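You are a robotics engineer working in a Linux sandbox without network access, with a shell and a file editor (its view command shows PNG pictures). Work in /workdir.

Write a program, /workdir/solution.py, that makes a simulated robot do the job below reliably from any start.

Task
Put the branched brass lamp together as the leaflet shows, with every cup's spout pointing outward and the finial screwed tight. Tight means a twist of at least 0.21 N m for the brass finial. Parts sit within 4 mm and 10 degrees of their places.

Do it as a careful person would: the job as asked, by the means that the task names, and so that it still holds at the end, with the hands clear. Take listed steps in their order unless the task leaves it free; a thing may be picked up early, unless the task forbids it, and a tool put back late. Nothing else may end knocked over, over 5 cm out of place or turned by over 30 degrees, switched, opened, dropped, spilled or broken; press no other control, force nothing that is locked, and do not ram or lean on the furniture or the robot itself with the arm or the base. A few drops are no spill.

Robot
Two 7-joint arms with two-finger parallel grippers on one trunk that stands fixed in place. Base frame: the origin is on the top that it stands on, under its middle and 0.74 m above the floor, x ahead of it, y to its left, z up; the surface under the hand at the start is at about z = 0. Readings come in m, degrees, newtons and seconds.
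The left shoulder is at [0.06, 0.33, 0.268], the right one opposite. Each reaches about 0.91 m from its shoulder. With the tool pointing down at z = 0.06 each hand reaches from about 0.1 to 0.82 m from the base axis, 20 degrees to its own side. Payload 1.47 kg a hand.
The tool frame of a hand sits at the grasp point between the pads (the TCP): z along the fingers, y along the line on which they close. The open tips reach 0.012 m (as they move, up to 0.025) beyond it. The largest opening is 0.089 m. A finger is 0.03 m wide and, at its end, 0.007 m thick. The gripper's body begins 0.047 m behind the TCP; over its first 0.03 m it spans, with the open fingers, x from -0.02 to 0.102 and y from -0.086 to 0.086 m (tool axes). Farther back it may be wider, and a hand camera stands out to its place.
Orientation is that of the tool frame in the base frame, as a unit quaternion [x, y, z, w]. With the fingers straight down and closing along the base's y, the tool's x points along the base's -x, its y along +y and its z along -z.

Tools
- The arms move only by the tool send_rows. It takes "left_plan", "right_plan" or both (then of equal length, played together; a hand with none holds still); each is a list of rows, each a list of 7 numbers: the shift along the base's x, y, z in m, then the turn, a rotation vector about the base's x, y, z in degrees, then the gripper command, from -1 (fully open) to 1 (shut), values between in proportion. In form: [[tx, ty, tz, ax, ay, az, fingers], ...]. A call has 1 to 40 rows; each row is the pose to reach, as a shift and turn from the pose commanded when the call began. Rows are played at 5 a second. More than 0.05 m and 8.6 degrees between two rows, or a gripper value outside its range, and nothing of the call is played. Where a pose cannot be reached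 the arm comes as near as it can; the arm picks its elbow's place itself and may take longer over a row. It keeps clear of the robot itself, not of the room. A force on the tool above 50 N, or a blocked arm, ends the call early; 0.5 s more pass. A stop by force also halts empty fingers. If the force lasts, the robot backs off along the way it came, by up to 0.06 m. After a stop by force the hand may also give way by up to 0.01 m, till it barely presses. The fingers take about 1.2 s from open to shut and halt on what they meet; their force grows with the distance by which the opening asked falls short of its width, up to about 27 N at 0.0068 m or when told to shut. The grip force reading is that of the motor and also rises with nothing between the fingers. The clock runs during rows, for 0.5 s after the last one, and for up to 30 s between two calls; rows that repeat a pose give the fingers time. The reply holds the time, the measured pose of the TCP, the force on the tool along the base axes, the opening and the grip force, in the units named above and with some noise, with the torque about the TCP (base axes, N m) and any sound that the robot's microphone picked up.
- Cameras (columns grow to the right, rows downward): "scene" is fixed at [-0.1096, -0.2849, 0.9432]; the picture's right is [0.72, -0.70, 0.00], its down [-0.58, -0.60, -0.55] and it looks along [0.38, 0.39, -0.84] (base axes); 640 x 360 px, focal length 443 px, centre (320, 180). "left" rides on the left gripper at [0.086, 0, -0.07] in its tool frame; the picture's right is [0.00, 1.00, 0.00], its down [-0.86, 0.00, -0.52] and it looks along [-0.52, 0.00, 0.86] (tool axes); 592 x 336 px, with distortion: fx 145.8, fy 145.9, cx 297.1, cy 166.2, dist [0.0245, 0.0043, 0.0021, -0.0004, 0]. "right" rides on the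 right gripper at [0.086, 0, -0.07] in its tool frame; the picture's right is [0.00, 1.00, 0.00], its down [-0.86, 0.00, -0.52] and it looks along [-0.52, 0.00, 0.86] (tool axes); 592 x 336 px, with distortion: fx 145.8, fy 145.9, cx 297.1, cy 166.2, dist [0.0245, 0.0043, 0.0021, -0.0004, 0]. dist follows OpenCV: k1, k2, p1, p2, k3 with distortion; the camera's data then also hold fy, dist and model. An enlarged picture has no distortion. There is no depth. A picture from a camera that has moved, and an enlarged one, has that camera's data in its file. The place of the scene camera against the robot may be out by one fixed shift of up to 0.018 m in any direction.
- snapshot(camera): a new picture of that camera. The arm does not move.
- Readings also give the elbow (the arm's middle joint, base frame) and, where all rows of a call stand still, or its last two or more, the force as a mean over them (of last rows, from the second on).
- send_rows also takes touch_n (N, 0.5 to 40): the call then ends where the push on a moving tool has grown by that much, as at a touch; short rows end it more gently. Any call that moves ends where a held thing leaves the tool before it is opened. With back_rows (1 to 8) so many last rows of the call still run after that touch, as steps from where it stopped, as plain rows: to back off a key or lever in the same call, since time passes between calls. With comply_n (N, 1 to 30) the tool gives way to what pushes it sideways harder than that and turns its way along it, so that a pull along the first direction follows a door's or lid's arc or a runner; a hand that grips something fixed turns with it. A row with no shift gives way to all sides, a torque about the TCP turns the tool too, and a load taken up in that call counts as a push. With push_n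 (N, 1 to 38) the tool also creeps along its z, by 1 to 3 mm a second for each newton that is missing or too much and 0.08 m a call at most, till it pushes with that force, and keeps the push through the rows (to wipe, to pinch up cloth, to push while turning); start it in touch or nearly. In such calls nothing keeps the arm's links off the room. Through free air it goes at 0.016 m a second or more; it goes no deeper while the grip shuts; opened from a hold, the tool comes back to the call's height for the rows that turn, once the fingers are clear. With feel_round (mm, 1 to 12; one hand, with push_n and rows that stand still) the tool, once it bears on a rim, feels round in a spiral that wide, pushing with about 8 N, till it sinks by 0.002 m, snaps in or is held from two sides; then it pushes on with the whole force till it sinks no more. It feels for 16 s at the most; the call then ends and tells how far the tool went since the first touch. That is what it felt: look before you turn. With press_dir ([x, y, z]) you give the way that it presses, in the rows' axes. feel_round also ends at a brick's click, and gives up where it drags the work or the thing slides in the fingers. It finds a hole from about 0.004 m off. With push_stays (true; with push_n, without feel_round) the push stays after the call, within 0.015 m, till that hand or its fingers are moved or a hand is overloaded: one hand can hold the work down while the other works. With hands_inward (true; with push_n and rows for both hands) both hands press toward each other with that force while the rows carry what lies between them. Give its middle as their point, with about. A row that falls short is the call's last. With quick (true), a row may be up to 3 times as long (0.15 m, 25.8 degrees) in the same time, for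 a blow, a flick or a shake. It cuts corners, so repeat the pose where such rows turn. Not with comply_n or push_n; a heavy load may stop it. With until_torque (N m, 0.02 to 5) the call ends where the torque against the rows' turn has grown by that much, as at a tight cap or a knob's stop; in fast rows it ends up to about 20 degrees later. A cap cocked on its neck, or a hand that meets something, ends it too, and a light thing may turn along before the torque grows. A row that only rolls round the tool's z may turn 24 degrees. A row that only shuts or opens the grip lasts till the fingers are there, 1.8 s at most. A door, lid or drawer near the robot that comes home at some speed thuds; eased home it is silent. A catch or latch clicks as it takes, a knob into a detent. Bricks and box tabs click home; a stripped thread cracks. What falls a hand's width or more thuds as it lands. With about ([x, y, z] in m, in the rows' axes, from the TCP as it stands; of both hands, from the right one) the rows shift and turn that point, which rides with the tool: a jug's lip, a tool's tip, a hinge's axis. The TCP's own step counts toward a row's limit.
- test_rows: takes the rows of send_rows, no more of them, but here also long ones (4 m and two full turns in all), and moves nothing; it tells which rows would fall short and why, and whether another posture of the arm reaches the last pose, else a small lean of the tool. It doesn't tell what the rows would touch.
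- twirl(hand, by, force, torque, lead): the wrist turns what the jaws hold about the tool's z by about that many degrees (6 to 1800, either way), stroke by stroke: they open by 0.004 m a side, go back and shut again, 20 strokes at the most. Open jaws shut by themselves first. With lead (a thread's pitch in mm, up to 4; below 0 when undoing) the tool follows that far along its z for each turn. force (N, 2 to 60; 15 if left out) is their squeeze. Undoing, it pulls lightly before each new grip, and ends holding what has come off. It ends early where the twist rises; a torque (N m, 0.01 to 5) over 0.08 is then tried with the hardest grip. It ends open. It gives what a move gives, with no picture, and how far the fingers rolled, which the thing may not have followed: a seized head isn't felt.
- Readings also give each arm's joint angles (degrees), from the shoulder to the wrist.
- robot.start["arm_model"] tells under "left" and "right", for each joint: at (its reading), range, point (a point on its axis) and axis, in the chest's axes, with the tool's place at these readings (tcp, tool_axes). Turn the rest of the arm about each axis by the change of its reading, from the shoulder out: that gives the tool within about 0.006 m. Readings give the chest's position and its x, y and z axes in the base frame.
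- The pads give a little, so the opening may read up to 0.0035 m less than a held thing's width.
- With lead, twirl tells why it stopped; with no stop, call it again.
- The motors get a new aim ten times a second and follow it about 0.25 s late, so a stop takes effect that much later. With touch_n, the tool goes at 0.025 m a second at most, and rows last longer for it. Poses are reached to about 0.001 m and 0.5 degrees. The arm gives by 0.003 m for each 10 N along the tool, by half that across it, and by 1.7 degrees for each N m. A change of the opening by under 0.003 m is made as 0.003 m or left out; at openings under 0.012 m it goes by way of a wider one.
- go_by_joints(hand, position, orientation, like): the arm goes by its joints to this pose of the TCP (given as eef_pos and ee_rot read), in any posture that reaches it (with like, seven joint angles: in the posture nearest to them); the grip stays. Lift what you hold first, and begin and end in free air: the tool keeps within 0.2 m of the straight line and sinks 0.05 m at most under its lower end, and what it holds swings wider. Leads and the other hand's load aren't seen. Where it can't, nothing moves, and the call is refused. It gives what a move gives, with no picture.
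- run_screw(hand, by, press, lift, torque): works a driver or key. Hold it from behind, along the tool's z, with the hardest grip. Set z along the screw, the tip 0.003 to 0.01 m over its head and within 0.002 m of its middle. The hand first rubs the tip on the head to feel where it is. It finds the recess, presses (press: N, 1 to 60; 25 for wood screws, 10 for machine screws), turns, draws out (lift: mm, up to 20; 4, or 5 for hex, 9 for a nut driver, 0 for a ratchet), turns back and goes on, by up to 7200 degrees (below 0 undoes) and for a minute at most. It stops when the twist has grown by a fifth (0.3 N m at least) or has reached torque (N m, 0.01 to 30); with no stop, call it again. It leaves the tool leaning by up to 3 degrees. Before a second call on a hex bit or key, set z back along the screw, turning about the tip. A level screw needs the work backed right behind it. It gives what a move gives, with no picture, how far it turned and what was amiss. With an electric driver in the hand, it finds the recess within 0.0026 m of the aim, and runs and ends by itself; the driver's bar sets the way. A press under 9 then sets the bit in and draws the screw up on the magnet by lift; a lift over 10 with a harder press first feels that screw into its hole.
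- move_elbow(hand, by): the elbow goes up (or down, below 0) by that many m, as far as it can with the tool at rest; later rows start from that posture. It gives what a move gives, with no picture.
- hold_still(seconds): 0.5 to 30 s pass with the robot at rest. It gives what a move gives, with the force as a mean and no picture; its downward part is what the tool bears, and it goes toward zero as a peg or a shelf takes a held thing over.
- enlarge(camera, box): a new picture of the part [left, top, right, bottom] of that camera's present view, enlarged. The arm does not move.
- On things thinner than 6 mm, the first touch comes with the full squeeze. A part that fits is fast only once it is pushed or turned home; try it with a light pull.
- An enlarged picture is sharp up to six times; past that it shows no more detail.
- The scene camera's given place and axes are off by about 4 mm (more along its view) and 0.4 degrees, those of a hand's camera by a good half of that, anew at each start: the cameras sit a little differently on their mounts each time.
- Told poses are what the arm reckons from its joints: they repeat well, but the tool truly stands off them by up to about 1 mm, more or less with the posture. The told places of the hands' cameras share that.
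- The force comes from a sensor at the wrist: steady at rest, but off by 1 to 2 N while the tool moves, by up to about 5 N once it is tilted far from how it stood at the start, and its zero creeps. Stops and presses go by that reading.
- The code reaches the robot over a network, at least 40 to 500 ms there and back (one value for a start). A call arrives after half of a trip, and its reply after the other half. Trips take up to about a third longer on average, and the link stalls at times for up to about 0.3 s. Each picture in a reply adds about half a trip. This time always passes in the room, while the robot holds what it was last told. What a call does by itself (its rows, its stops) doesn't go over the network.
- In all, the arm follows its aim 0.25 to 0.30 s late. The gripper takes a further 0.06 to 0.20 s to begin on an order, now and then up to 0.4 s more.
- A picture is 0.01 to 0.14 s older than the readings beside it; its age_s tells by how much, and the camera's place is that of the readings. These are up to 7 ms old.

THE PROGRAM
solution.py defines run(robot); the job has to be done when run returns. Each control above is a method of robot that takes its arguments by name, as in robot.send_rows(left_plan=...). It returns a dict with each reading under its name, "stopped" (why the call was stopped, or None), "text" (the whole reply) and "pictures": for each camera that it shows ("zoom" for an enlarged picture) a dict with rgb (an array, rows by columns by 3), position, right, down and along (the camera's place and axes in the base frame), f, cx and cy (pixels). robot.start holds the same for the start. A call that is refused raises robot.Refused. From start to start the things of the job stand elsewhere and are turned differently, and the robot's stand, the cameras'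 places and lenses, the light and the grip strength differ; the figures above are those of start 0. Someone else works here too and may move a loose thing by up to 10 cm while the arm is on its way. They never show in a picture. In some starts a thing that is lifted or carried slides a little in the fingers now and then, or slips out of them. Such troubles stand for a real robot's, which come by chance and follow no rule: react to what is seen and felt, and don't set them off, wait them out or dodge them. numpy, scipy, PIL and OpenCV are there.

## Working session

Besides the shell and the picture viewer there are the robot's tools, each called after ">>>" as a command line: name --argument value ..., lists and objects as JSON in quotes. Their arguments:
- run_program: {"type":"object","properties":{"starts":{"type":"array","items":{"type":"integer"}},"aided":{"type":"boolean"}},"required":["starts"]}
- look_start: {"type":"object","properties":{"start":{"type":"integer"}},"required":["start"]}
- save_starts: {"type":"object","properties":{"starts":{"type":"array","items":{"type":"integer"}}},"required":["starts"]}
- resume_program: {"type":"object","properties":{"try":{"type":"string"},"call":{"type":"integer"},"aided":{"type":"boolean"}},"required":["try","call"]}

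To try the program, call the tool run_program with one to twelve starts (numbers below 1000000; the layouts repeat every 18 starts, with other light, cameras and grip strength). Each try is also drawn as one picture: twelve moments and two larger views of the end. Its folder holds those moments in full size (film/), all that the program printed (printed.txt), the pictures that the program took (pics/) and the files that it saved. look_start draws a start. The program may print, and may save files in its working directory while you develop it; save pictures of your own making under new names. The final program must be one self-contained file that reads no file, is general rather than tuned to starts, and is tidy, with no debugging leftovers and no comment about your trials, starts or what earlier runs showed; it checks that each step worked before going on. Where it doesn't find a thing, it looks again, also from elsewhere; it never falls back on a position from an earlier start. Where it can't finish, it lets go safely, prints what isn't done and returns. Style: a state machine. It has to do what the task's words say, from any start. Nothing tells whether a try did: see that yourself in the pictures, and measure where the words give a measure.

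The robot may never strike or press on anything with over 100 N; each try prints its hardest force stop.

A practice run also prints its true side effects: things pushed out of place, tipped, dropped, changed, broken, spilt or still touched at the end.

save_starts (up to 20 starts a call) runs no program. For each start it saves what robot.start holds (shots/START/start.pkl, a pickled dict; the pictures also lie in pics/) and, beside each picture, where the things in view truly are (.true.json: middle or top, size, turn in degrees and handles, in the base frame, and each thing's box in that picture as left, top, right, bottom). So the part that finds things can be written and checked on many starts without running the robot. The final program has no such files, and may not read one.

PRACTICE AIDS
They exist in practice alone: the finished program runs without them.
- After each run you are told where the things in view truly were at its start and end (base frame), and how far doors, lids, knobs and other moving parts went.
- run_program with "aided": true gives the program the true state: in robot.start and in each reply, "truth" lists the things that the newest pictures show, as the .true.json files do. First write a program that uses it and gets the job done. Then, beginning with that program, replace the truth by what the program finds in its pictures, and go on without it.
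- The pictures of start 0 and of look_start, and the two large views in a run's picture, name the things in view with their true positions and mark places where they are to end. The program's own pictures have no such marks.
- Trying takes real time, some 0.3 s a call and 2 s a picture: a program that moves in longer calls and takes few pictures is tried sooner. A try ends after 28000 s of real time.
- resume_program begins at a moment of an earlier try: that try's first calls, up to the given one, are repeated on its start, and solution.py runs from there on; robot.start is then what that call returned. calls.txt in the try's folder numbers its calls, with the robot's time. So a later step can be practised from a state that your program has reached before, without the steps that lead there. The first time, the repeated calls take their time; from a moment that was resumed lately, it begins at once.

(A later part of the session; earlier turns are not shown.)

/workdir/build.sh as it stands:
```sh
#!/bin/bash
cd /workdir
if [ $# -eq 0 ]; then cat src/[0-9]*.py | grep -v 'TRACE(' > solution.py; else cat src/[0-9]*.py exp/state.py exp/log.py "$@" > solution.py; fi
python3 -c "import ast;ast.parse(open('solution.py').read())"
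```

```bash
cd /workdir; for s in 27 28 31 35 23; do echo == $s; grep -E '^ *[0-9]+\.[0-9] #' runs/019_start$s/log.txt | grep -E 'twirl|PRINT|feel_round|STATE set_down' | cut -c1-330; done; ./build.sh exp/e0.py
```

```text
== 27
 142.2 #127    call send_rows {'push_n': 8, 'feel_round': 3, 'press_dir': [0, 0, -1]} [335.5  71.2 183.9] F [0.2, -4.0, -4.6] M [0.49, 0.05, -0.39] w 0.0398 |  {'the left tool went since the first touch': [-0.0013, 0.0007, -0.0687]}
1034.8 #719    call twirl {'hand': 'right', 'by': 1080, 'force': 20, 'torque': 0.3, 'lead': 1.25} [326.8  70.4 260.6] F [0.0, -0.3, -0.3] M [0.05, 0.01, 0.01] w 0.048 |  {'fingers rolled': 1070.0, 'strokes': 7}
1099.8 #722    call twirl {'hand': 'right', 'by': 1080, 'force': 20, 'torque': 0.3, 'lead': 1.25} [327.2  71.5 256.4] F [-0.1, 0.0, 0.0] M [-0.01, -0.01, 0.02] w 0.048 |  {'fingers rolled': 900.0, 'strokes': 6}
1146.9 #725    call twirl {'hand': 'right', 'by': 1080, 'force': 20, 'torque': 0.3, 'lead': 1.25} [326.9  70.7 253.8] F [-0.1, -0.1, 0.3] M [0.02, -0.01, 0.01] w 0.048 | the twist at the wrist rose to the torque asked for {'fingers rolled': 363.0, 'strokes': 5}
1160.0 #728    call twirl {'hand': 'right', 'by': 1080, 'force': 20, 'torque': 0.3, 'lead': 1.25} [327.   71.  253.6] F [0.5, -0.2, 0.1] M [0.03, 0.07, 0.02] w 0.048 | the twist at the wrist rose to the torque asked for {'fingers rolled': 1.0, 'strokes': 2}
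1219.6 #818 PRINT The lamp is put together and its finial is tight.
== 28
 399.0 #289    call send_rows {'push_n': 8, 'feel_round': 3, 'press_dir': [0, 0, -1]} [300.1  53.1 136.4] F [0.8, 0.0, 2.1] M [-0.05, 0.04, -0.02] w 0.0229 | row 2: it sank and bears again, or is held from two sides {'the right tool went since the first touch': [0.0019, -0.0057, -0.0111]}
 437.7 #318    call send_rows {'push_n': 8, 'feel_round': 3, 'press_dir': [0, 0, -1]} [194.7  51.7 138.3] F [0.6, -0.1, 2.7] M [0.06, 0.05, -0.01] w 0.0229 | row 2: it sank and bears again, or is held from two sides {'the right tool went since the first touch': [-0.0029, -0.005, -0.0237]}
 518.9 #373 STATE set_down left arm 9 cpu 0.0 
 551.3 #398 STATE set_down left arm 9 cpu 0.0 
 609.8 #442    call send_rows {'push_n': 8, 'feel_round': 3, 'press_dir': [0, 0, -1]} [201.5 230.  140.7] F [1.1, -2.1, 0.4] M [0.03, 0.1, -0.05] w 0.0229 | row 2: it sank and bears again, or is held from two sides {'the left tool went since the first touch': [-0.0014, 0.0039, -0.0205]}
 851.2 #610    call send_rows {'push_n': 8, 'feel_round': 3, 'press_dir': [0, 0, -1]} [197.1 227.6 166.3] F [0.0, -0.4, 3.1] M [0.05, 0.05, -0.01] w 0.0411 | row 2: it sank and bears again, or is held from two sides {'the left tool went since the first touch': [-0.0007, 0.0022, -0.0144]}
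 907.3 #638    call send_rows {'push_n': 8, 'feel_round': 3, 'press_dir': [0, 0, -1]} [247.4 136.7 198.2] F [1.5, -0.2, -0.4] M [0.13, 0.16, 0.01] w 0.0416 | row 2: it sank and bears again, or is held from two sides {'the left tool went since the first touch': [-0.0014, -0.0002, -0.0004]}
1105.4 #729    call twirl {'hand': 'right', 'by': 1080, 'force': 20, 'torque': 0.3, 'lead': 1.25} [246.2 138.8 263. ] F [0.1, -0.4, -0.1] M [0.07, 0.04, 0.0] w 0.0476 |  {'fingers rolled': 1070.0, 'strokes': 7}
1169.2 #732    call twirl {'hand': 'right', 'by': 1080, 'force': 20, 'torque': 0.3, 'lead': 1.25} [245.5 139.  259.9] F [0.0, -0.4, 0.2] M [0.06, 0.03, 0.01] w 0.0476 |  {'fingers rolled': 900.0, 'strokes': 6}
1215.9 #735    call twirl {'hand': 'right', 'by': 1080, 'force': 20, 'torque': 0.3, 'lead': 1.25} [245.6 139.  258.1] F [0.1, -0.1, 0.3] M [0.02, 0.04, 0.01] w 0.0476 | the twist at the wrist rose to the torque asked for {'fingers rolled': 364.0, 'strokes': 5}
1229.2 #738    call twirl {'hand': 'right', 'by': 1080, 'force': 20, 'torque': 0.3, 'lead': 1.25} [245.7 138.9 257.9] F [0.2, -0.2, -0.3] M [0.05, 0.05, 0.01] w 0.0476 | the twist at the wrist rose to the torque asked for {'fingers rolled': 1.0, 'strokes': 2}
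1299.6 #828 PRINT The lamp is put together and its finial is tight.
== 31
 958.9 #695    call send_rows {'push_n': 8, 'feel_round': 3, 'press_dir': [0, 0, -1]} [256.5  37.4 233.6] F [0.2, 0.1, 0.4] M [0.04, 0.05, -0.02] w 0.0276 | row 2: it sank and bears again, or is held from two sides {'the right tool went since the first touch': [0.0, -0.0011, -0.0011]}
1060.8 #722    call twirl {'hand': 'right', 'by': 1080, 'force': 20, 'torque': 0.3, 'lead': 1.25} [256.9  38.1 263.8] F [-0.1, -0.3, 0.2] M [0.04, 0.0, -0.01] w 0.0481 |  {'fingers rolled': 1040.0, 'strokes': 7}
1125.0 #725    call twirl {'hand': 'right', 'by': 1080, 'force': 20, 'torque': 0.3, 'lead': 1.25} [256.4  38.2 259.1] F [0.1, -0.1, 0.1] M [0.01, 0.02, 0.0] w 0.0481 |  {'fingers rolled': 940.0, 'strokes': 6}
1162.8 #728    call twirl {'hand': 'right', 'by': 1080, 'force': 20, 'torque': 0.3, 'lead': 1.25} [256.4  38.4 257.2] F [0.0, -0.1, 0.1] M [0.0, -0.01, -0.01] w 0.0481 | the twist at the wrist rose to the torque asked for {'fingers rolled': 310.0, 'strokes': 4}
1176.0 #731    call twirl {'hand': 'right', 'by': 1080, 'force': 20, 'torque': 0.3, 'lead': 1.25} [256.2  38.9 257.1] F [-0.2, 0.0, 0.1] M [0.0, -0.03, -0.01] w 0.0476 | the twist at the wrist rose to the torque asked for {'fingers rolled': 1.0, 'strokes': 2}
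1234.5 #820 PRINT The lamp is put together and its finial is tight.
== 35
 627.8 #368    call send_rows {'push_n': 8, 'feel_round': 3, 'press_dir': [0, 0, -1]} [185.5   8.6 139.3] F [0.6, 0.1, 1.4] M [0.03, 0.01, 0.02] w 0.0228 | row 2: it sank and bears again, or is held from two sides {'the left tool went since the first touch': [-0.0052, 0.0001, -0.0227]}
 668.2 #386 STATE set_down right finial 9 cpu 0.0 
 707.4 #411 STATE set_down right arm 9 cpu 0.0 
1168.9 #666    call send_rows {'push_n': 8, 'feel_round': 3, 'press_dir': [0, 0, -1]} [295.4  10.4 200.2] F [-0.1, -0.8, 0.2] M [0.03, -0.01, -0.02] w 0.0395 | row 2: it sank and bears again, or is held from two sides {'the left tool went since the first touch': [0.0011, -0.0005, 0.0]}
1405.4 #761    call twirl {'hand': 'right', 'by': 1080, 'force': 20, 'torque': 0.3, 'lead': 1.25} [287.3  13.6 261.3] F [-0.4, -0.3, 0.5] M [0.06, -0.08, 0.0] w 0.0479 |  {'fingers rolled': 1060.0, 'strokes': 7}
1471.6 #764    call twirl {'hand': 'right', 'by': 1080, 'force': 20, 'torque': 0.3, 'lead': 1.25} [287.3  13.2 257.7] F [-0.6, -0.3, 0.0] M [0.07, -0.13, 0.01] w 0.0479 |  {'fingers rolled': 910.0, 'strokes': 6}
1510.2 #767    call twirl {'hand': 'right', 'by': 1080, 'force': 20, 'torque': 0.3, 'lead': 1.25} [287.1  14.5 256. ] F [-0.3, -0.4, -0.1] M [0.07, -0.07, 0.01] w 0.0479 | the twist at the wrist rose to the torque asked for {'fingers rolled': 341.0, 'strokes': 4}
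1524.5 #770    call twirl {'hand': 'right', 'by': 1080, 'force': 20, 'torque': 0.3, 'lead': 1.25} [287.   15.  255.8] F [-0.7, -0.2, 0.2] M [0.06, -0.13, 0.01] w 0.0475 | the twist at the wrist rose to the torque asked for {'fingers rolled': 1.0, 'strokes': 2}
1630.7 #860 PRINT The lamp is put together and its finial is tight.
== 23
 189.4 #166 PRINT pick: the slim stem is not where it was
 465.9 #420    call send_rows {'push_n': 8, 'feel_round': 3, 'press_dir': [0, 0, -1]} [395.6  -6.6 144.6] F [0.5, 0.6, 2.2] M [0.06, 0.04, -0.07] w 0.0229 | row 2: it sank and bears again, or is held from two sides {'the left tool went since the first touch': [0.0026, 0.0002, -0.005], 'head pan, tilt': [10.4, 59.8]}
 503.5 #451    call send_rows {'push_n': 8, 'feel_round': 3, 'press_dir': [0, 0, -1]} [222.4  89.1 145.1] F [0.2, -0.2, 1.2] M [0.01, -0.05, -0.01] w 0.0224 | row 2: it sank and bears again, or is held from two sides {'the left tool went since the first touch': [-0.0035, 0.0014, -0.0191], 'head pan, tilt': [10.4, 59.8]}
 541.6 #469 STATE set_down right arm 9 cpu 0.0 
 570.6 #494 STATE set_down right arm 9 cpu 0.0 
1075.7 #880 STATE set_down right finial 19 cpu 0.2 
1183.6 #917    call twirl {'hand': 'right', 'by': 1080, 'force': 20, 'torque': 0.3, 'lead': 1.25} [308.1  39.3 262.9] F [0.8, -0.3, 0.5] M [0.03, 0.13, 0.0] w 0.048 |  {'head pan, tilt': [10.4, 59.8], 'fingers rolled': 1040.0, 'strokes': 7}
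1248.0 #920    call twirl {'hand': 'right', 'by': 1080, 'force': 20, 'torque': 0.3, 'lead': 1.25} [307.8  39.2 259.8] F [0.7, -0.2, 0.4] M [0.03, 0.1, 0.0] w 0.048 |  {'head pan, tilt': [10.4, 59.8], 'fingers rolled': 910.0, 'strokes': 6}
1285.7 #923    call twirl {'hand': 'right', 'by': 1080, 'force': 20, 'torque': 0.3, 'lead': 1.25} [308.2  39.4 258.2] F [0.9, 0.1, 0.6] M [-0.02, 0.13, 0.0] w 0.048 | the twist at the wrist rose to the torque asked for {'head pan, tilt': [10.4, 59.8], 'fingers rolled': 338.0, 'strokes': 4}
1299.0 #926    call twirl {'hand': 'right', 'by': 1080, 'force': 20, 'torque': 0.3, 'lead': 1.25} [308.3  39.  258. ] F [0.6, 0.0, 0.4] M [0.0, 0.09, -0.01] w 0.0475 | the twist at the wrist rose to the torque asked for {'head pan, tilt': [10.4, 59.8], 'fingers rolled': 1.0, 'strokes': 2}
1350.3 #1016 PRINT The lamp is put together and its finial is tight.
```

>>> run_program --starts '[32,21,26,25,29,30,18,33]'

```text
start 32: the program ran to its end; ended at 1289 s after 846 calls; force stops 0; side effects: none; picture: runs/020_start32/film.png
truly, at the start (base frame, m): brass lamp foot middle [0.269, -0.004, 0.118], turned -92.0 degrees; thick brass stem middle [0.385, 0.22, 0.029], turned -90.0 degrees; brass hub middle [0.388, 0.315, 0.014], turned -90.0 degrees; slim brass stem middle [0.388, 0.405, 0.034], turned -90.0 degrees; wide brass ring middle [0.28, 0.212, 0.011], turned -90.0 degrees; brass oil dish middle [0.366, -0.185, 0.016], turned -91.0 degrees; small brass bead middle [0.38, -0.29, 0.012], turned -91.0 degrees; oil cup middle [0.204, -0.227, 0.02], turned -1.0 degrees; lamp arm middle [0.337, -0.439, 0.019], turned -104.0 degrees; oil cup middle [0.205, -0.154, 0.02], turned -1.0 degrees; lamp arm middle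 [0.457, -0.375, 0.018], turned -65.0 degrees; oil cup middle [0.271, -0.193, 0.02], turned -1.0 degrees; lamp arm middle [0.372, 0.137, 0.018], turned -7.0 degrees; oil cup middle [0.21, 0.285, 0.02], turned 0.0 degrees; lamp arm middle [0.265, 0.387, 0.034], turned 90.0 degrees; oil cup middle [0.21, 0.212, 0.02], turned 0.0 degrees
truly, at the end (base frame, m): brass lamp foot middle [0.269, -0.004, 0.118], turned -92.0 degrees; thick brass stem middle [0.27, -0.004, 0.065], turned -127.0 degrees; brass hub middle [0.27, -0.003, 0.1], turned -106.0 degrees; slim brass stem middle [0.27, -0.004, 0.14], turned -97.0 degrees; wide brass ring middle [0.269, -0.004, 0.177], turned -154.0 degrees; brass oil dish middle [0.269, -0.003, 0.196], turned -36.0 degrees; small brass bead middle [0.27, -0.003, 0.216], turned -106.0 degrees; lamp arm middle [0.209, -0.019, 0.116], turned -166.0 degrees; oil cup middle [0.242, -0.103, 0.139], turned -105.0 degrees; lamp arm middle [0.253, -0.063, 0.116], turned -106.0 degrees; oil cup middle [0.342, -0.078, 0.139], turned -50.0 degrees; lamp arm middle [0.313, -0.048, 0.116], turned -46.0 degrees; oil cup middle [0.37, 0.023, 0.139], turned 14.0 degrees; lamp arm middle [0.33, 0.012, 0.116], turned 14.0 degrees; oil cup middle [0.197, 0.071, 0.139], turned 138.0 degrees; lamp arm middle [0.286, 0.057, 0.116], turned 74.0 degrees
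The lamp is put together and its finial is tight.

start 21: the program ran to its end; ended at 1377 s after 980 calls; force stops 0; side effects: none; picture: runs/020_start21/film.png
truly, at the start (base frame, m): brass lamp foot middle [0.328, -0.012, 0.118], turned -83.0 degrees; thick brass stem middle [0.442, 0.158, 0.029], turned -88.0 degrees; brass hub middle [0.442, 0.253, 0.014], turned -88.0 degrees; slim brass stem middle [0.439, 0.343, 0.034], turned -88.0 degrees; wide brass ring middle [0.338, 0.147, 0.011], turned -88.0 degrees; brass oil dish middle [0.381, -0.231, 0.016], turned -83.0 degrees; small brass bead middle [0.409, -0.333, 0.012], turned -83.0 degrees; lamp arm middle [0.366, -0.506, 0.009], turned -19.0 degrees; oil cup middle [0.226, -0.295, 0.02], turned 7.0 degrees; lamp arm middle [0.292, -0.39, 0.034], turned -83.0 degrees; oil cup middle [0.217, -0.223, 0.02], turned 7.0 degrees; lamp arm middle [0.51, -0.408, 0.018], turned -141.0 degrees; oil cup middle [0.288, -0.252, 0.02], turned 7.0 degrees; lamp arm middle [0.506, 0.426, 0.018], turned -165.0 degrees; oil cup middle [0.266, 0.217, 0.02], turned 2.0 degrees; lamp arm middle [0.189, 0.356, 0.019], turned -166.0 degrees
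truly, at the end (base frame, m): brass lamp foot middle [0.328, -0.012, 0.118], turned -83.0 degrees; thick brass stem middle [0.328, -0.012, 0.065], turned 6.0 degrees; brass hub middle [0.327, -0.012, 0.1], turned -76.0 degrees; slim brass stem middle [0.327, -0.012, 0.14], turned -87.0 degrees; wide brass ring middle [0.328, -0.012, 0.177], turned -141.0 degrees; brass oil dish middle [0.328, -0.012, 0.196], turned -81.0 degrees; small brass bead middle [0.329, -0.012, 0.216], turned -6.0 degrees; lamp arm middle [0.267, 0.004, 0.116], turned 164.0 degrees; oil cup middle [0.227, 0.016, 0.139], turned 164.0 degrees; lamp arm middle [0.387, -0.029, 0.116], turned -16.0 degrees; oil cup middle [0.253, -0.085, 0.139], turned -134.0 degrees; lamp arm middle [0.372, 0.031, 0.116], turned 44.0 degrees; oil cup middle [0.302, 0.088, 0.139], turned 105.0 degrees; lamp arm middle [0.312, 0.048, 0.116], turned 104.0 degrees; oil cup middle [0.353, -0.113, 0.139], turned -75.0 degrees; lamp arm middle [0.282, -0.056, 0.116], turned -136.0 degrees
carry: go_by_joints was refused: it found no way there; nothing moved
pick: the finial is not where it was
The lamp is put together and its finial is tight.

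start 26: the program ran to its end; ended at 1344 s after 819 calls; force stops 0; side effects: none; picture: runs/020_start26/film.png
truly, at the start (base frame, m): brass lamp foot middle [0.362, 0.072, 0.118], turned -85.0 degrees; thick brass stem middle [0.435, 0.27, 0.029], turned -90.0 degrees; brass hub middle [0.438, 0.365, 0.014], turned -90.0 degrees; slim brass stem middle [0.438, 0.455, 0.034], turned -90.0 degrees; wide brass ring middle [0.33, 0.262, 0.011], turned -90.0 degrees; brass oil dish middle [0.426, -0.144, 0.016], turned -87.0 degrees; small brass bead middle [0.447, -0.248, 0.012], turned -87.0 degrees; lamp arm middle [0.258, -0.357, 0.021], turned 117.0 degrees; oil cup middle [0.267, -0.197, 0.02], turned 3.0 degrees; lamp arm middle [0.327, -0.304, 0.025], turned 105.0 degrees; oil cup middle [0.263, -0.124, 0.02], turned 3.0 degrees; lamp arm middle [0.54, -0.334, 0.018], turned -34.0 degrees; oil cup middle [0.332, -0.159, 0.02], turned 3.0 degrees; lamp arm middle [0.28, 0.477, 0.018], turned 68.0 degrees; oil cup middle [0.26, 0.335, 0.02], turned 0.0 degrees; lamp arm middle [0.505, 0.452, 0.018], turned 107.0 degrees
truly, at the end (base frame, m): brass lamp foot middle [0.362, 0.072, 0.118], turned -85.0 degrees; thick brass stem middle [0.362, 0.072, 0.065], turned 0.0 degrees; brass hub middle [0.362, 0.073, 0.1], turned -104.0 degrees; slim brass stem middle [0.362, 0.073, 0.14], turned -94.0 degrees; wide brass ring middle [0.362, 0.072, 0.177], turned -137.0 degrees; brass oil dish middle [0.362, 0.073, 0.196], turned -67.0 degrees; small brass bead middle [0.362, 0.073, 0.216], turned -73.0 degrees; lamp arm middle [0.317, 0.116, 0.116], turned 136.0 degrees; oil cup middle [0.262, 0.045, 0.139], turned -166.0 degrees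; lamp arm middle [0.377, 0.133, 0.116], turned 76.0 degrees; oil cup middle [0.436, 0.001, 0.139], turned -43.0 degrees; lamp arm middle [0.347, 0.012, 0.116], turned -104.0 degrees; oil cup middle [0.287, 0.145, 0.139], turned 136.0 degrees; lamp arm middle [0.407, 0.029, 0.116], turned -44.0 degrees; oil cup middle [0.387, 0.174, 0.139], turned 78.0 degrees; lamp arm middle [0.422, 0.09, 0.116], turned 16.0 degrees
The lamp is put together and its finial is tight.

start 25: the program ran to its end; ended at 1303 s after 850 calls; force stops 0; side effects: none; picture: runs/020_start25/film.png
truly, at the start (base frame, m): brass lamp foot middle [0.357, 0.094, 0.118], turned -85.0 degrees; thick brass stem middle [0.435, 0.27, 0.029], turned -90.0 degrees; brass hub middle [0.438, 0.365, 0.014], turned -90.0 degrees; slim brass stem middle [0.438, 0.455, 0.034], turned -90.0 degrees; wide brass ring middle [0.33, 0.262, 0.011], turned -90.0 degrees; brass oil dish middle [0.398, -0.114, 0.016], turned -81.0 degrees; small brass bead middle [0.431, -0.216, 0.012], turned -81.0 degrees; lamp arm middle [0.267, -0.284, 0.034], turned -81.0 degrees; oil cup middle [0.246, -0.185, 0.02], turned 9.0 degrees; lamp arm middle [0.316, -0.276, 0.034], turned -81.0 degrees; oil cup middle [0.234, -0.113, 0.02], turned 9.0 degrees; lamp arm middle [0.52, -0.22, 0.009], turned -100.0 degrees; oil cup middle [0.306, -0.139, 0.02], turned 9.0 degrees; lamp arm middle [0.267, 0.471, 0.035], turned -93.0 degrees; oil cup middle [0.26, 0.335, 0.02], turned 0.0 degrees; lamp arm middle [0.176, 0.451, 0.018], turned -131.0 degrees
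truly, at the end (base frame, m): brass lamp foot middle [0.357, 0.094, 0.118], turned -85.0 degrees; thick brass stem middle [0.357, 0.094, 0.065], turned -120.0 degrees; brass hub middle [0.356, 0.094, 0.1], turned -105.0 degrees; slim brass stem middle [0.357, 0.094, 0.14], turned -89.0 degrees; wide brass ring middle [0.357, 0.094, 0.177], turned 150.0 degrees; brass oil dish middle [0.356, 0.094, 0.196], turned -51.0 degrees; small brass bead middle [0.357, 0.095, 0.216], turned -83.0 degrees; lamp arm middle [0.416, 0.111, 0.116], turned 15.0 degrees; oil cup middle [0.256, 0.067, 0.139], turned -162.0 degrees; lamp arm middle [0.4, 0.05, 0.116], turned -45.0 degrees; oil cup middle [0.33, -0.006, 0.139], turned -104.0 degrees; lamp arm middle [0.311, 0.138, 0.116], turned 135.0 degrees; oil cup middle [0.282, 0.167, 0.139], turned 134.0 degrees; lamp arm middle [0.34, 0.034, 0.116], turned -105.0 degrees; oil cup middle [0.382, 0.195, 0.139], turned 78.0 degrees; lamp arm middle [0.296, 0.078, 0.116], turned -165.0 degrees
The lamp is put together and its finial is tight.

start 29: the program ran to its end; ended at 1689 s after 1412 calls; force stops 0; side effects: none; picture: runs/020_start29/film.png
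truly, at the start (base frame, m): brass lamp foot middle [0.361, 0.054, 0.118], turned -54.0 degrees; thick brass stem middle [0.422, 0.244, 0.029], turned -93.0 degrees; brass hub middle [0.429, 0.339, 0.014], turned -93.0 degrees; slim brass stem middle [0.434, 0.429, 0.034], turned -93.0 degrees; wide brass ring middle [0.316, 0.242, 0.011], turned -93.0 degrees; brass oil dish middle [0.415, -0.133, 0.016], turned -86.0 degrees; small brass bead middle [0.438, -0.237, 0.012], turned -86.0 degrees; lamp arm middle [0.282, -0.366, 0.018], turned 1.0 degrees; oil cup middle [0.257, -0.189, 0.02], turned 4.0 degrees; lamp arm middle [0.436, -0.362, 0.022], turned -164.0 degrees; oil cup middle [0.252, -0.116, 0.02], turned 4.0 degrees; lamp arm middle [0.279, -0.286, 0.016], turned 168.0 degrees; oil cup middle [0.321, -0.149, 0.02], turned 4.0 degrees; lamp arm middle [0.181, 0.448, 0.019], turned 169.0 degrees; oil cup middle [0.25, 0.318, 0.02], turned -3.0 degrees; lamp arm middle [0.376, 0.532, 0.018], turned -132.0 degrees
truly, at the end (base frame, m): brass lamp foot middle [0.361, 0.054, 0.118], turned -54.0 degrees; thick brass stem middle [0.361, 0.055, 0.065], turned -20.0 degrees; brass hub middle [0.361, 0.054, 0.1], turned -179.0 degrees; slim brass stem middle [0.362, 0.054, 0.14], turned -108.0 degrees; wide brass ring middle [0.362, 0.054, 0.177], turned -144.0 degrees; brass oil dish middle [0.362, 0.055, 0.196], turned -66.0 degrees; small brass bead middle [0.362, 0.055, 0.216], turned -69.0 degrees; lamp arm middle [0.329, 0.108, 0.116], turned 121.0 degrees; oil cup middle [0.309, 0.143, 0.139], turned 116.0 degrees; lamp arm middle [0.393, 0.001, 0.116], turned -59.0 degrees; oil cup middle [0.465, 0.056, 0.139], turned 1.0 degrees; lamp arm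 middle [0.299, 0.053, 0.116], turned -179.0 degrees; oil cup middle [0.415, -0.035, 0.139], turned -60.0 degrees; lamp arm middle [0.391, 0.109, 0.116], turned 61.0 degrees; oil cup middle [0.258, 0.053, 0.139], turned 180.0 degrees; lamp arm middle [0.331, 0.0, 0.116], turned -119.0 degrees
the arm is not where it was put
set_down: go_by_joints was refused: it found no way there; nothing moved
carry: the cup slipped
pick: the cup slipped
pick: the dish slipped
The lamp is put together and its finial is tight.

start 30: the program ran to its end; ended at 2225 s after 1429 calls; force stops 0; side effects: none; picture: runs/020_start30/film.png
truly, at the start (base frame, m): brass lamp foot middle [0.336, 0.062, 0.118], turned -86.0 degrees; thick brass stem middle [0.432, 0.257, 0.029], turned -89.0 degrees; brass hub middle [0.432, 0.352, 0.014], turned -89.0 degrees; slim brass stem middle [0.43, 0.442, 0.034], turned -89.0 degrees; wide brass ring middle [0.327, 0.246, 0.011], turned -89.0 degrees; brass oil dish middle [0.422, -0.15, 0.016], turned -90.0 degrees; small brass bead middle [0.438, -0.255, 0.012], turned -90.0 degrees; lamp arm middle [0.26, -0.346, 0.03], turned 75.0 degrees; oil cup middle [0.26, -0.195, 0.02], turned 0.0 degrees; lamp arm middle [0.315, -0.297, 0.034], turned -90.0 degrees; oil cup middle [0.26, -0.122, 0.02], turned 0.0 degrees; lamp arm middle [0.171, -0.272, 0.009], turned -16.0 degrees; oil cup middle [0.327, -0.16, 0.02], turned 0.0 degrees; lamp arm middle [0.293, 0.509, 0.011], turned 64.0 degrees; oil cup middle [0.255, 0.317, 0.02], turned 1.0 degrees; lamp arm middle [0.414, 0.522, 0.019], turned 122.0 degrees
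truly, at the end (base frame, m): brass lamp foot middle [0.336, 0.062, 0.118], turned -86.0 degrees; thick brass stem middle [0.336, 0.062, 0.065], turned -14.0 degrees; brass hub middle [0.336, 0.062, 0.1], turned 31.0 degrees; slim brass stem middle [0.337, 0.062, 0.14], turned -95.0 degrees; wide brass ring middle [0.336, 0.062, 0.177], turned -160.0 degrees; brass oil dish middle [0.337, 0.062, 0.196], turned 12.0 degrees; small brass bead middle [0.337, 0.062, 0.216], turned -137.0 degrees; lamp arm middle [0.281, 0.092, 0.116], turned 151.0 degrees; oil cup middle [0.245, 0.112, 0.139], turned 149.0 degrees; lamp arm middle [0.391, 0.032, 0.116], turned -29.0 degrees; oil cup middle [0.427, 0.012, 0.139], turned -28.0 degrees; lamp arm middle [0.283, 0.029, 0.116], turned -149.0 degrees; oil cup middle [0.334, 0.165, 0.139], turned 92.0 degrees; lamp arm middle [0.389, 0.094, 0.116], turned 31.0 degrees; oil cup middle [0.247, 0.008, 0.139], turned -150.0 degrees; lamp arm middle [0.338, -0.001, 0.116], turned -89.0 degrees
pick: the arm slipped
plug: the arm does not come to rest at its place
the arm is not where it was put
set_down: go_by_joints was refused: it found no way there; nothing moved
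plug: the arm does not come to rest at its place
plug: the arm does not go in
The lamp is put together and its finial is tight.

start 18: the program ran to its end; ended at 1311 s after 897 calls; force stops 0; side effects: none; picture: runs/020_start18/film.png
truly, at the start (base frame, m): brass lamp foot middle [0.304, 0.119, 0.118], turned -111.0 degrees; thick brass stem middle [0.435, 0.32, 0.029], turned -90.0 degrees; brass hub middle [0.438, 0.415, 0.014], turned -90.0 degrees; slim brass stem middle [0.438, 0.505, 0.034], turned -90.0 degrees; wide brass ring middle [0.33, 0.312, 0.011], turned -90.0 degrees; brass oil dish middle [0.422, -0.1, 0.016], turned -90.0 degrees; small brass bead middle [0.438, -0.205, 0.012], turned -90.0 degrees; lamp arm middle [0.239, -0.29, 0.014], turned 158.0 degrees; oil cup middle [0.26, -0.145, 0.02], turned 0.0 degrees; lamp arm middle [0.44, -0.018, 0.018], turned 178.0 degrees; oil cup middle [0.26, -0.072, 0.02], turned 0.0 degrees; lamp arm middle [0.337, -0.279, 0.035], turned 84.0 degrees; oil cup middle [0.327, -0.11, 0.02], turned 0.0 degrees; lamp arm middle [0.458, 0.229, 0.018], turned -109.0 degrees; oil cup middle [0.26, 0.385, 0.02], turned 0.0 degrees; lamp arm middle [0.348, 0.614, 0.009], turned -39.0 degrees
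truly, at the end (base frame, m): brass lamp foot middle [0.304, 0.118, 0.118], turned -111.0 degrees; thick brass stem middle [0.304, 0.119, 0.065], turned -121.0 degrees; brass hub middle [0.305, 0.118, 0.1], turned -90.0 degrees; slim brass stem middle [0.304, 0.118, 0.14], turned -88.0 degrees; wide brass ring middle [0.303, 0.118, 0.177], turned -172.0 degrees; brass oil dish middle [0.304, 0.119, 0.196], turned -126.0 degrees; small brass bead middle [0.304, 0.118, 0.216], turned -100.0 degrees; lamp arm middle [0.25, 0.149, 0.116], turned 150.0 degrees; oil cup middle [0.304, 0.222, 0.139], turned 90.0 degrees; lamp arm middle [0.251, 0.087, 0.116], turned -150.0 degrees; oil cup middle [0.395, 0.067, 0.139], turned -29.0 degrees; lamp arm middle [0.304, 0.181, 0.116], turned 90.0 degrees; oil cup middle [0.394, 0.171, 0.139], turned 31.0 degrees; lamp arm middle [0.305, 0.056, 0.116], turned -90.0 degrees; oil cup middle [0.214, 0.17, 0.139], turned 150.0 degrees; lamp arm middle [0.359, 0.087, 0.116], turned -30.0 degrees
The lamp is put together and its finial is tight.

start 33: the program ran to its end; ended at 1262 s after 832 calls; force stops 0; side effects: none; picture: runs/020_start33/film.png
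truly, at the start (base frame, m): brass lamp foot middle [0.324, 0.037, 0.118], turned -85.0 degrees; thick brass stem middle [0.435, 0.22, 0.029], turned -90.0 degrees; brass hub middle [0.438, 0.315, 0.014], turned -90.0 degrees; slim brass stem middle [0.438, 0.405, 0.034], turned -90.0 degrees; wide brass ring middle [0.33, 0.212, 0.011], turned -90.0 degrees; brass oil dish middle [0.421, -0.194, 0.016], turned -100.0 degrees; small brass bead middle [0.419, -0.3, 0.012], turned -100.0 degrees; lamp arm middle [0.244, -0.319, 0.024], turned 106.0 degrees; oil cup middle [0.254, -0.211, 0.02], turned -10.0 degrees; lamp arm middle [0.395, -0.425, 0.019], turned -165.0 degrees; oil cup middle [0.266, -0.139, 0.02], turned -10.0 degrees; lamp arm middle [0.49, -0.358, 0.018], turned 123.0 degrees; oil cup middle [0.326, -0.188, 0.02], turned -10.0 degrees; lamp arm middle [0.182, 0.221, 0.018], turned 75.0 degrees; oil cup middle [0.26, 0.285, 0.02], turned 0.0 degrees; lamp arm middle [0.228, 0.449, 0.014], turned -32.0 degrees
truly, at the end (base frame, m): brass lamp foot middle [0.324, 0.037, 0.118], turned -85.0 degrees; thick brass stem middle [0.324, 0.037, 0.065], turned 1.0 degrees; brass hub middle [0.324, 0.038, 0.1], turned -165.0 degrees; slim brass stem middle [0.324, 0.037, 0.14], turned -88.0 degrees; wide brass ring middle [0.324, 0.037, 0.177], turned -158.0 degrees; brass oil dish middle [0.324, 0.037, 0.196], turned -126.0 degrees; small brass bead middle [0.324, 0.038, 0.216], turned -69.0 degrees; lamp arm middle [0.34, 0.098, 0.116], turned 75.0 degrees; oil cup middle [0.25, 0.111, 0.139], turned 135.0 degrees; lamp arm middle [0.308, -0.023, 0.116], turned -105.0 degrees; oil cup middle [0.424, 0.065, 0.139], turned 16.0 degrees; lamp arm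 middle [0.28, 0.082, 0.116], turned 135.0 degrees; oil cup middle [0.35, 0.138, 0.139], turned 75.0 degrees; lamp arm middle [0.384, 0.054, 0.116], turned 15.0 degrees; oil cup middle [0.224, 0.011, 0.139], turned -164.0 degrees; lamp arm middle [0.368, -0.007, 0.116], turned -45.0 degrees
The lamp is put together and its finial is tight.
```

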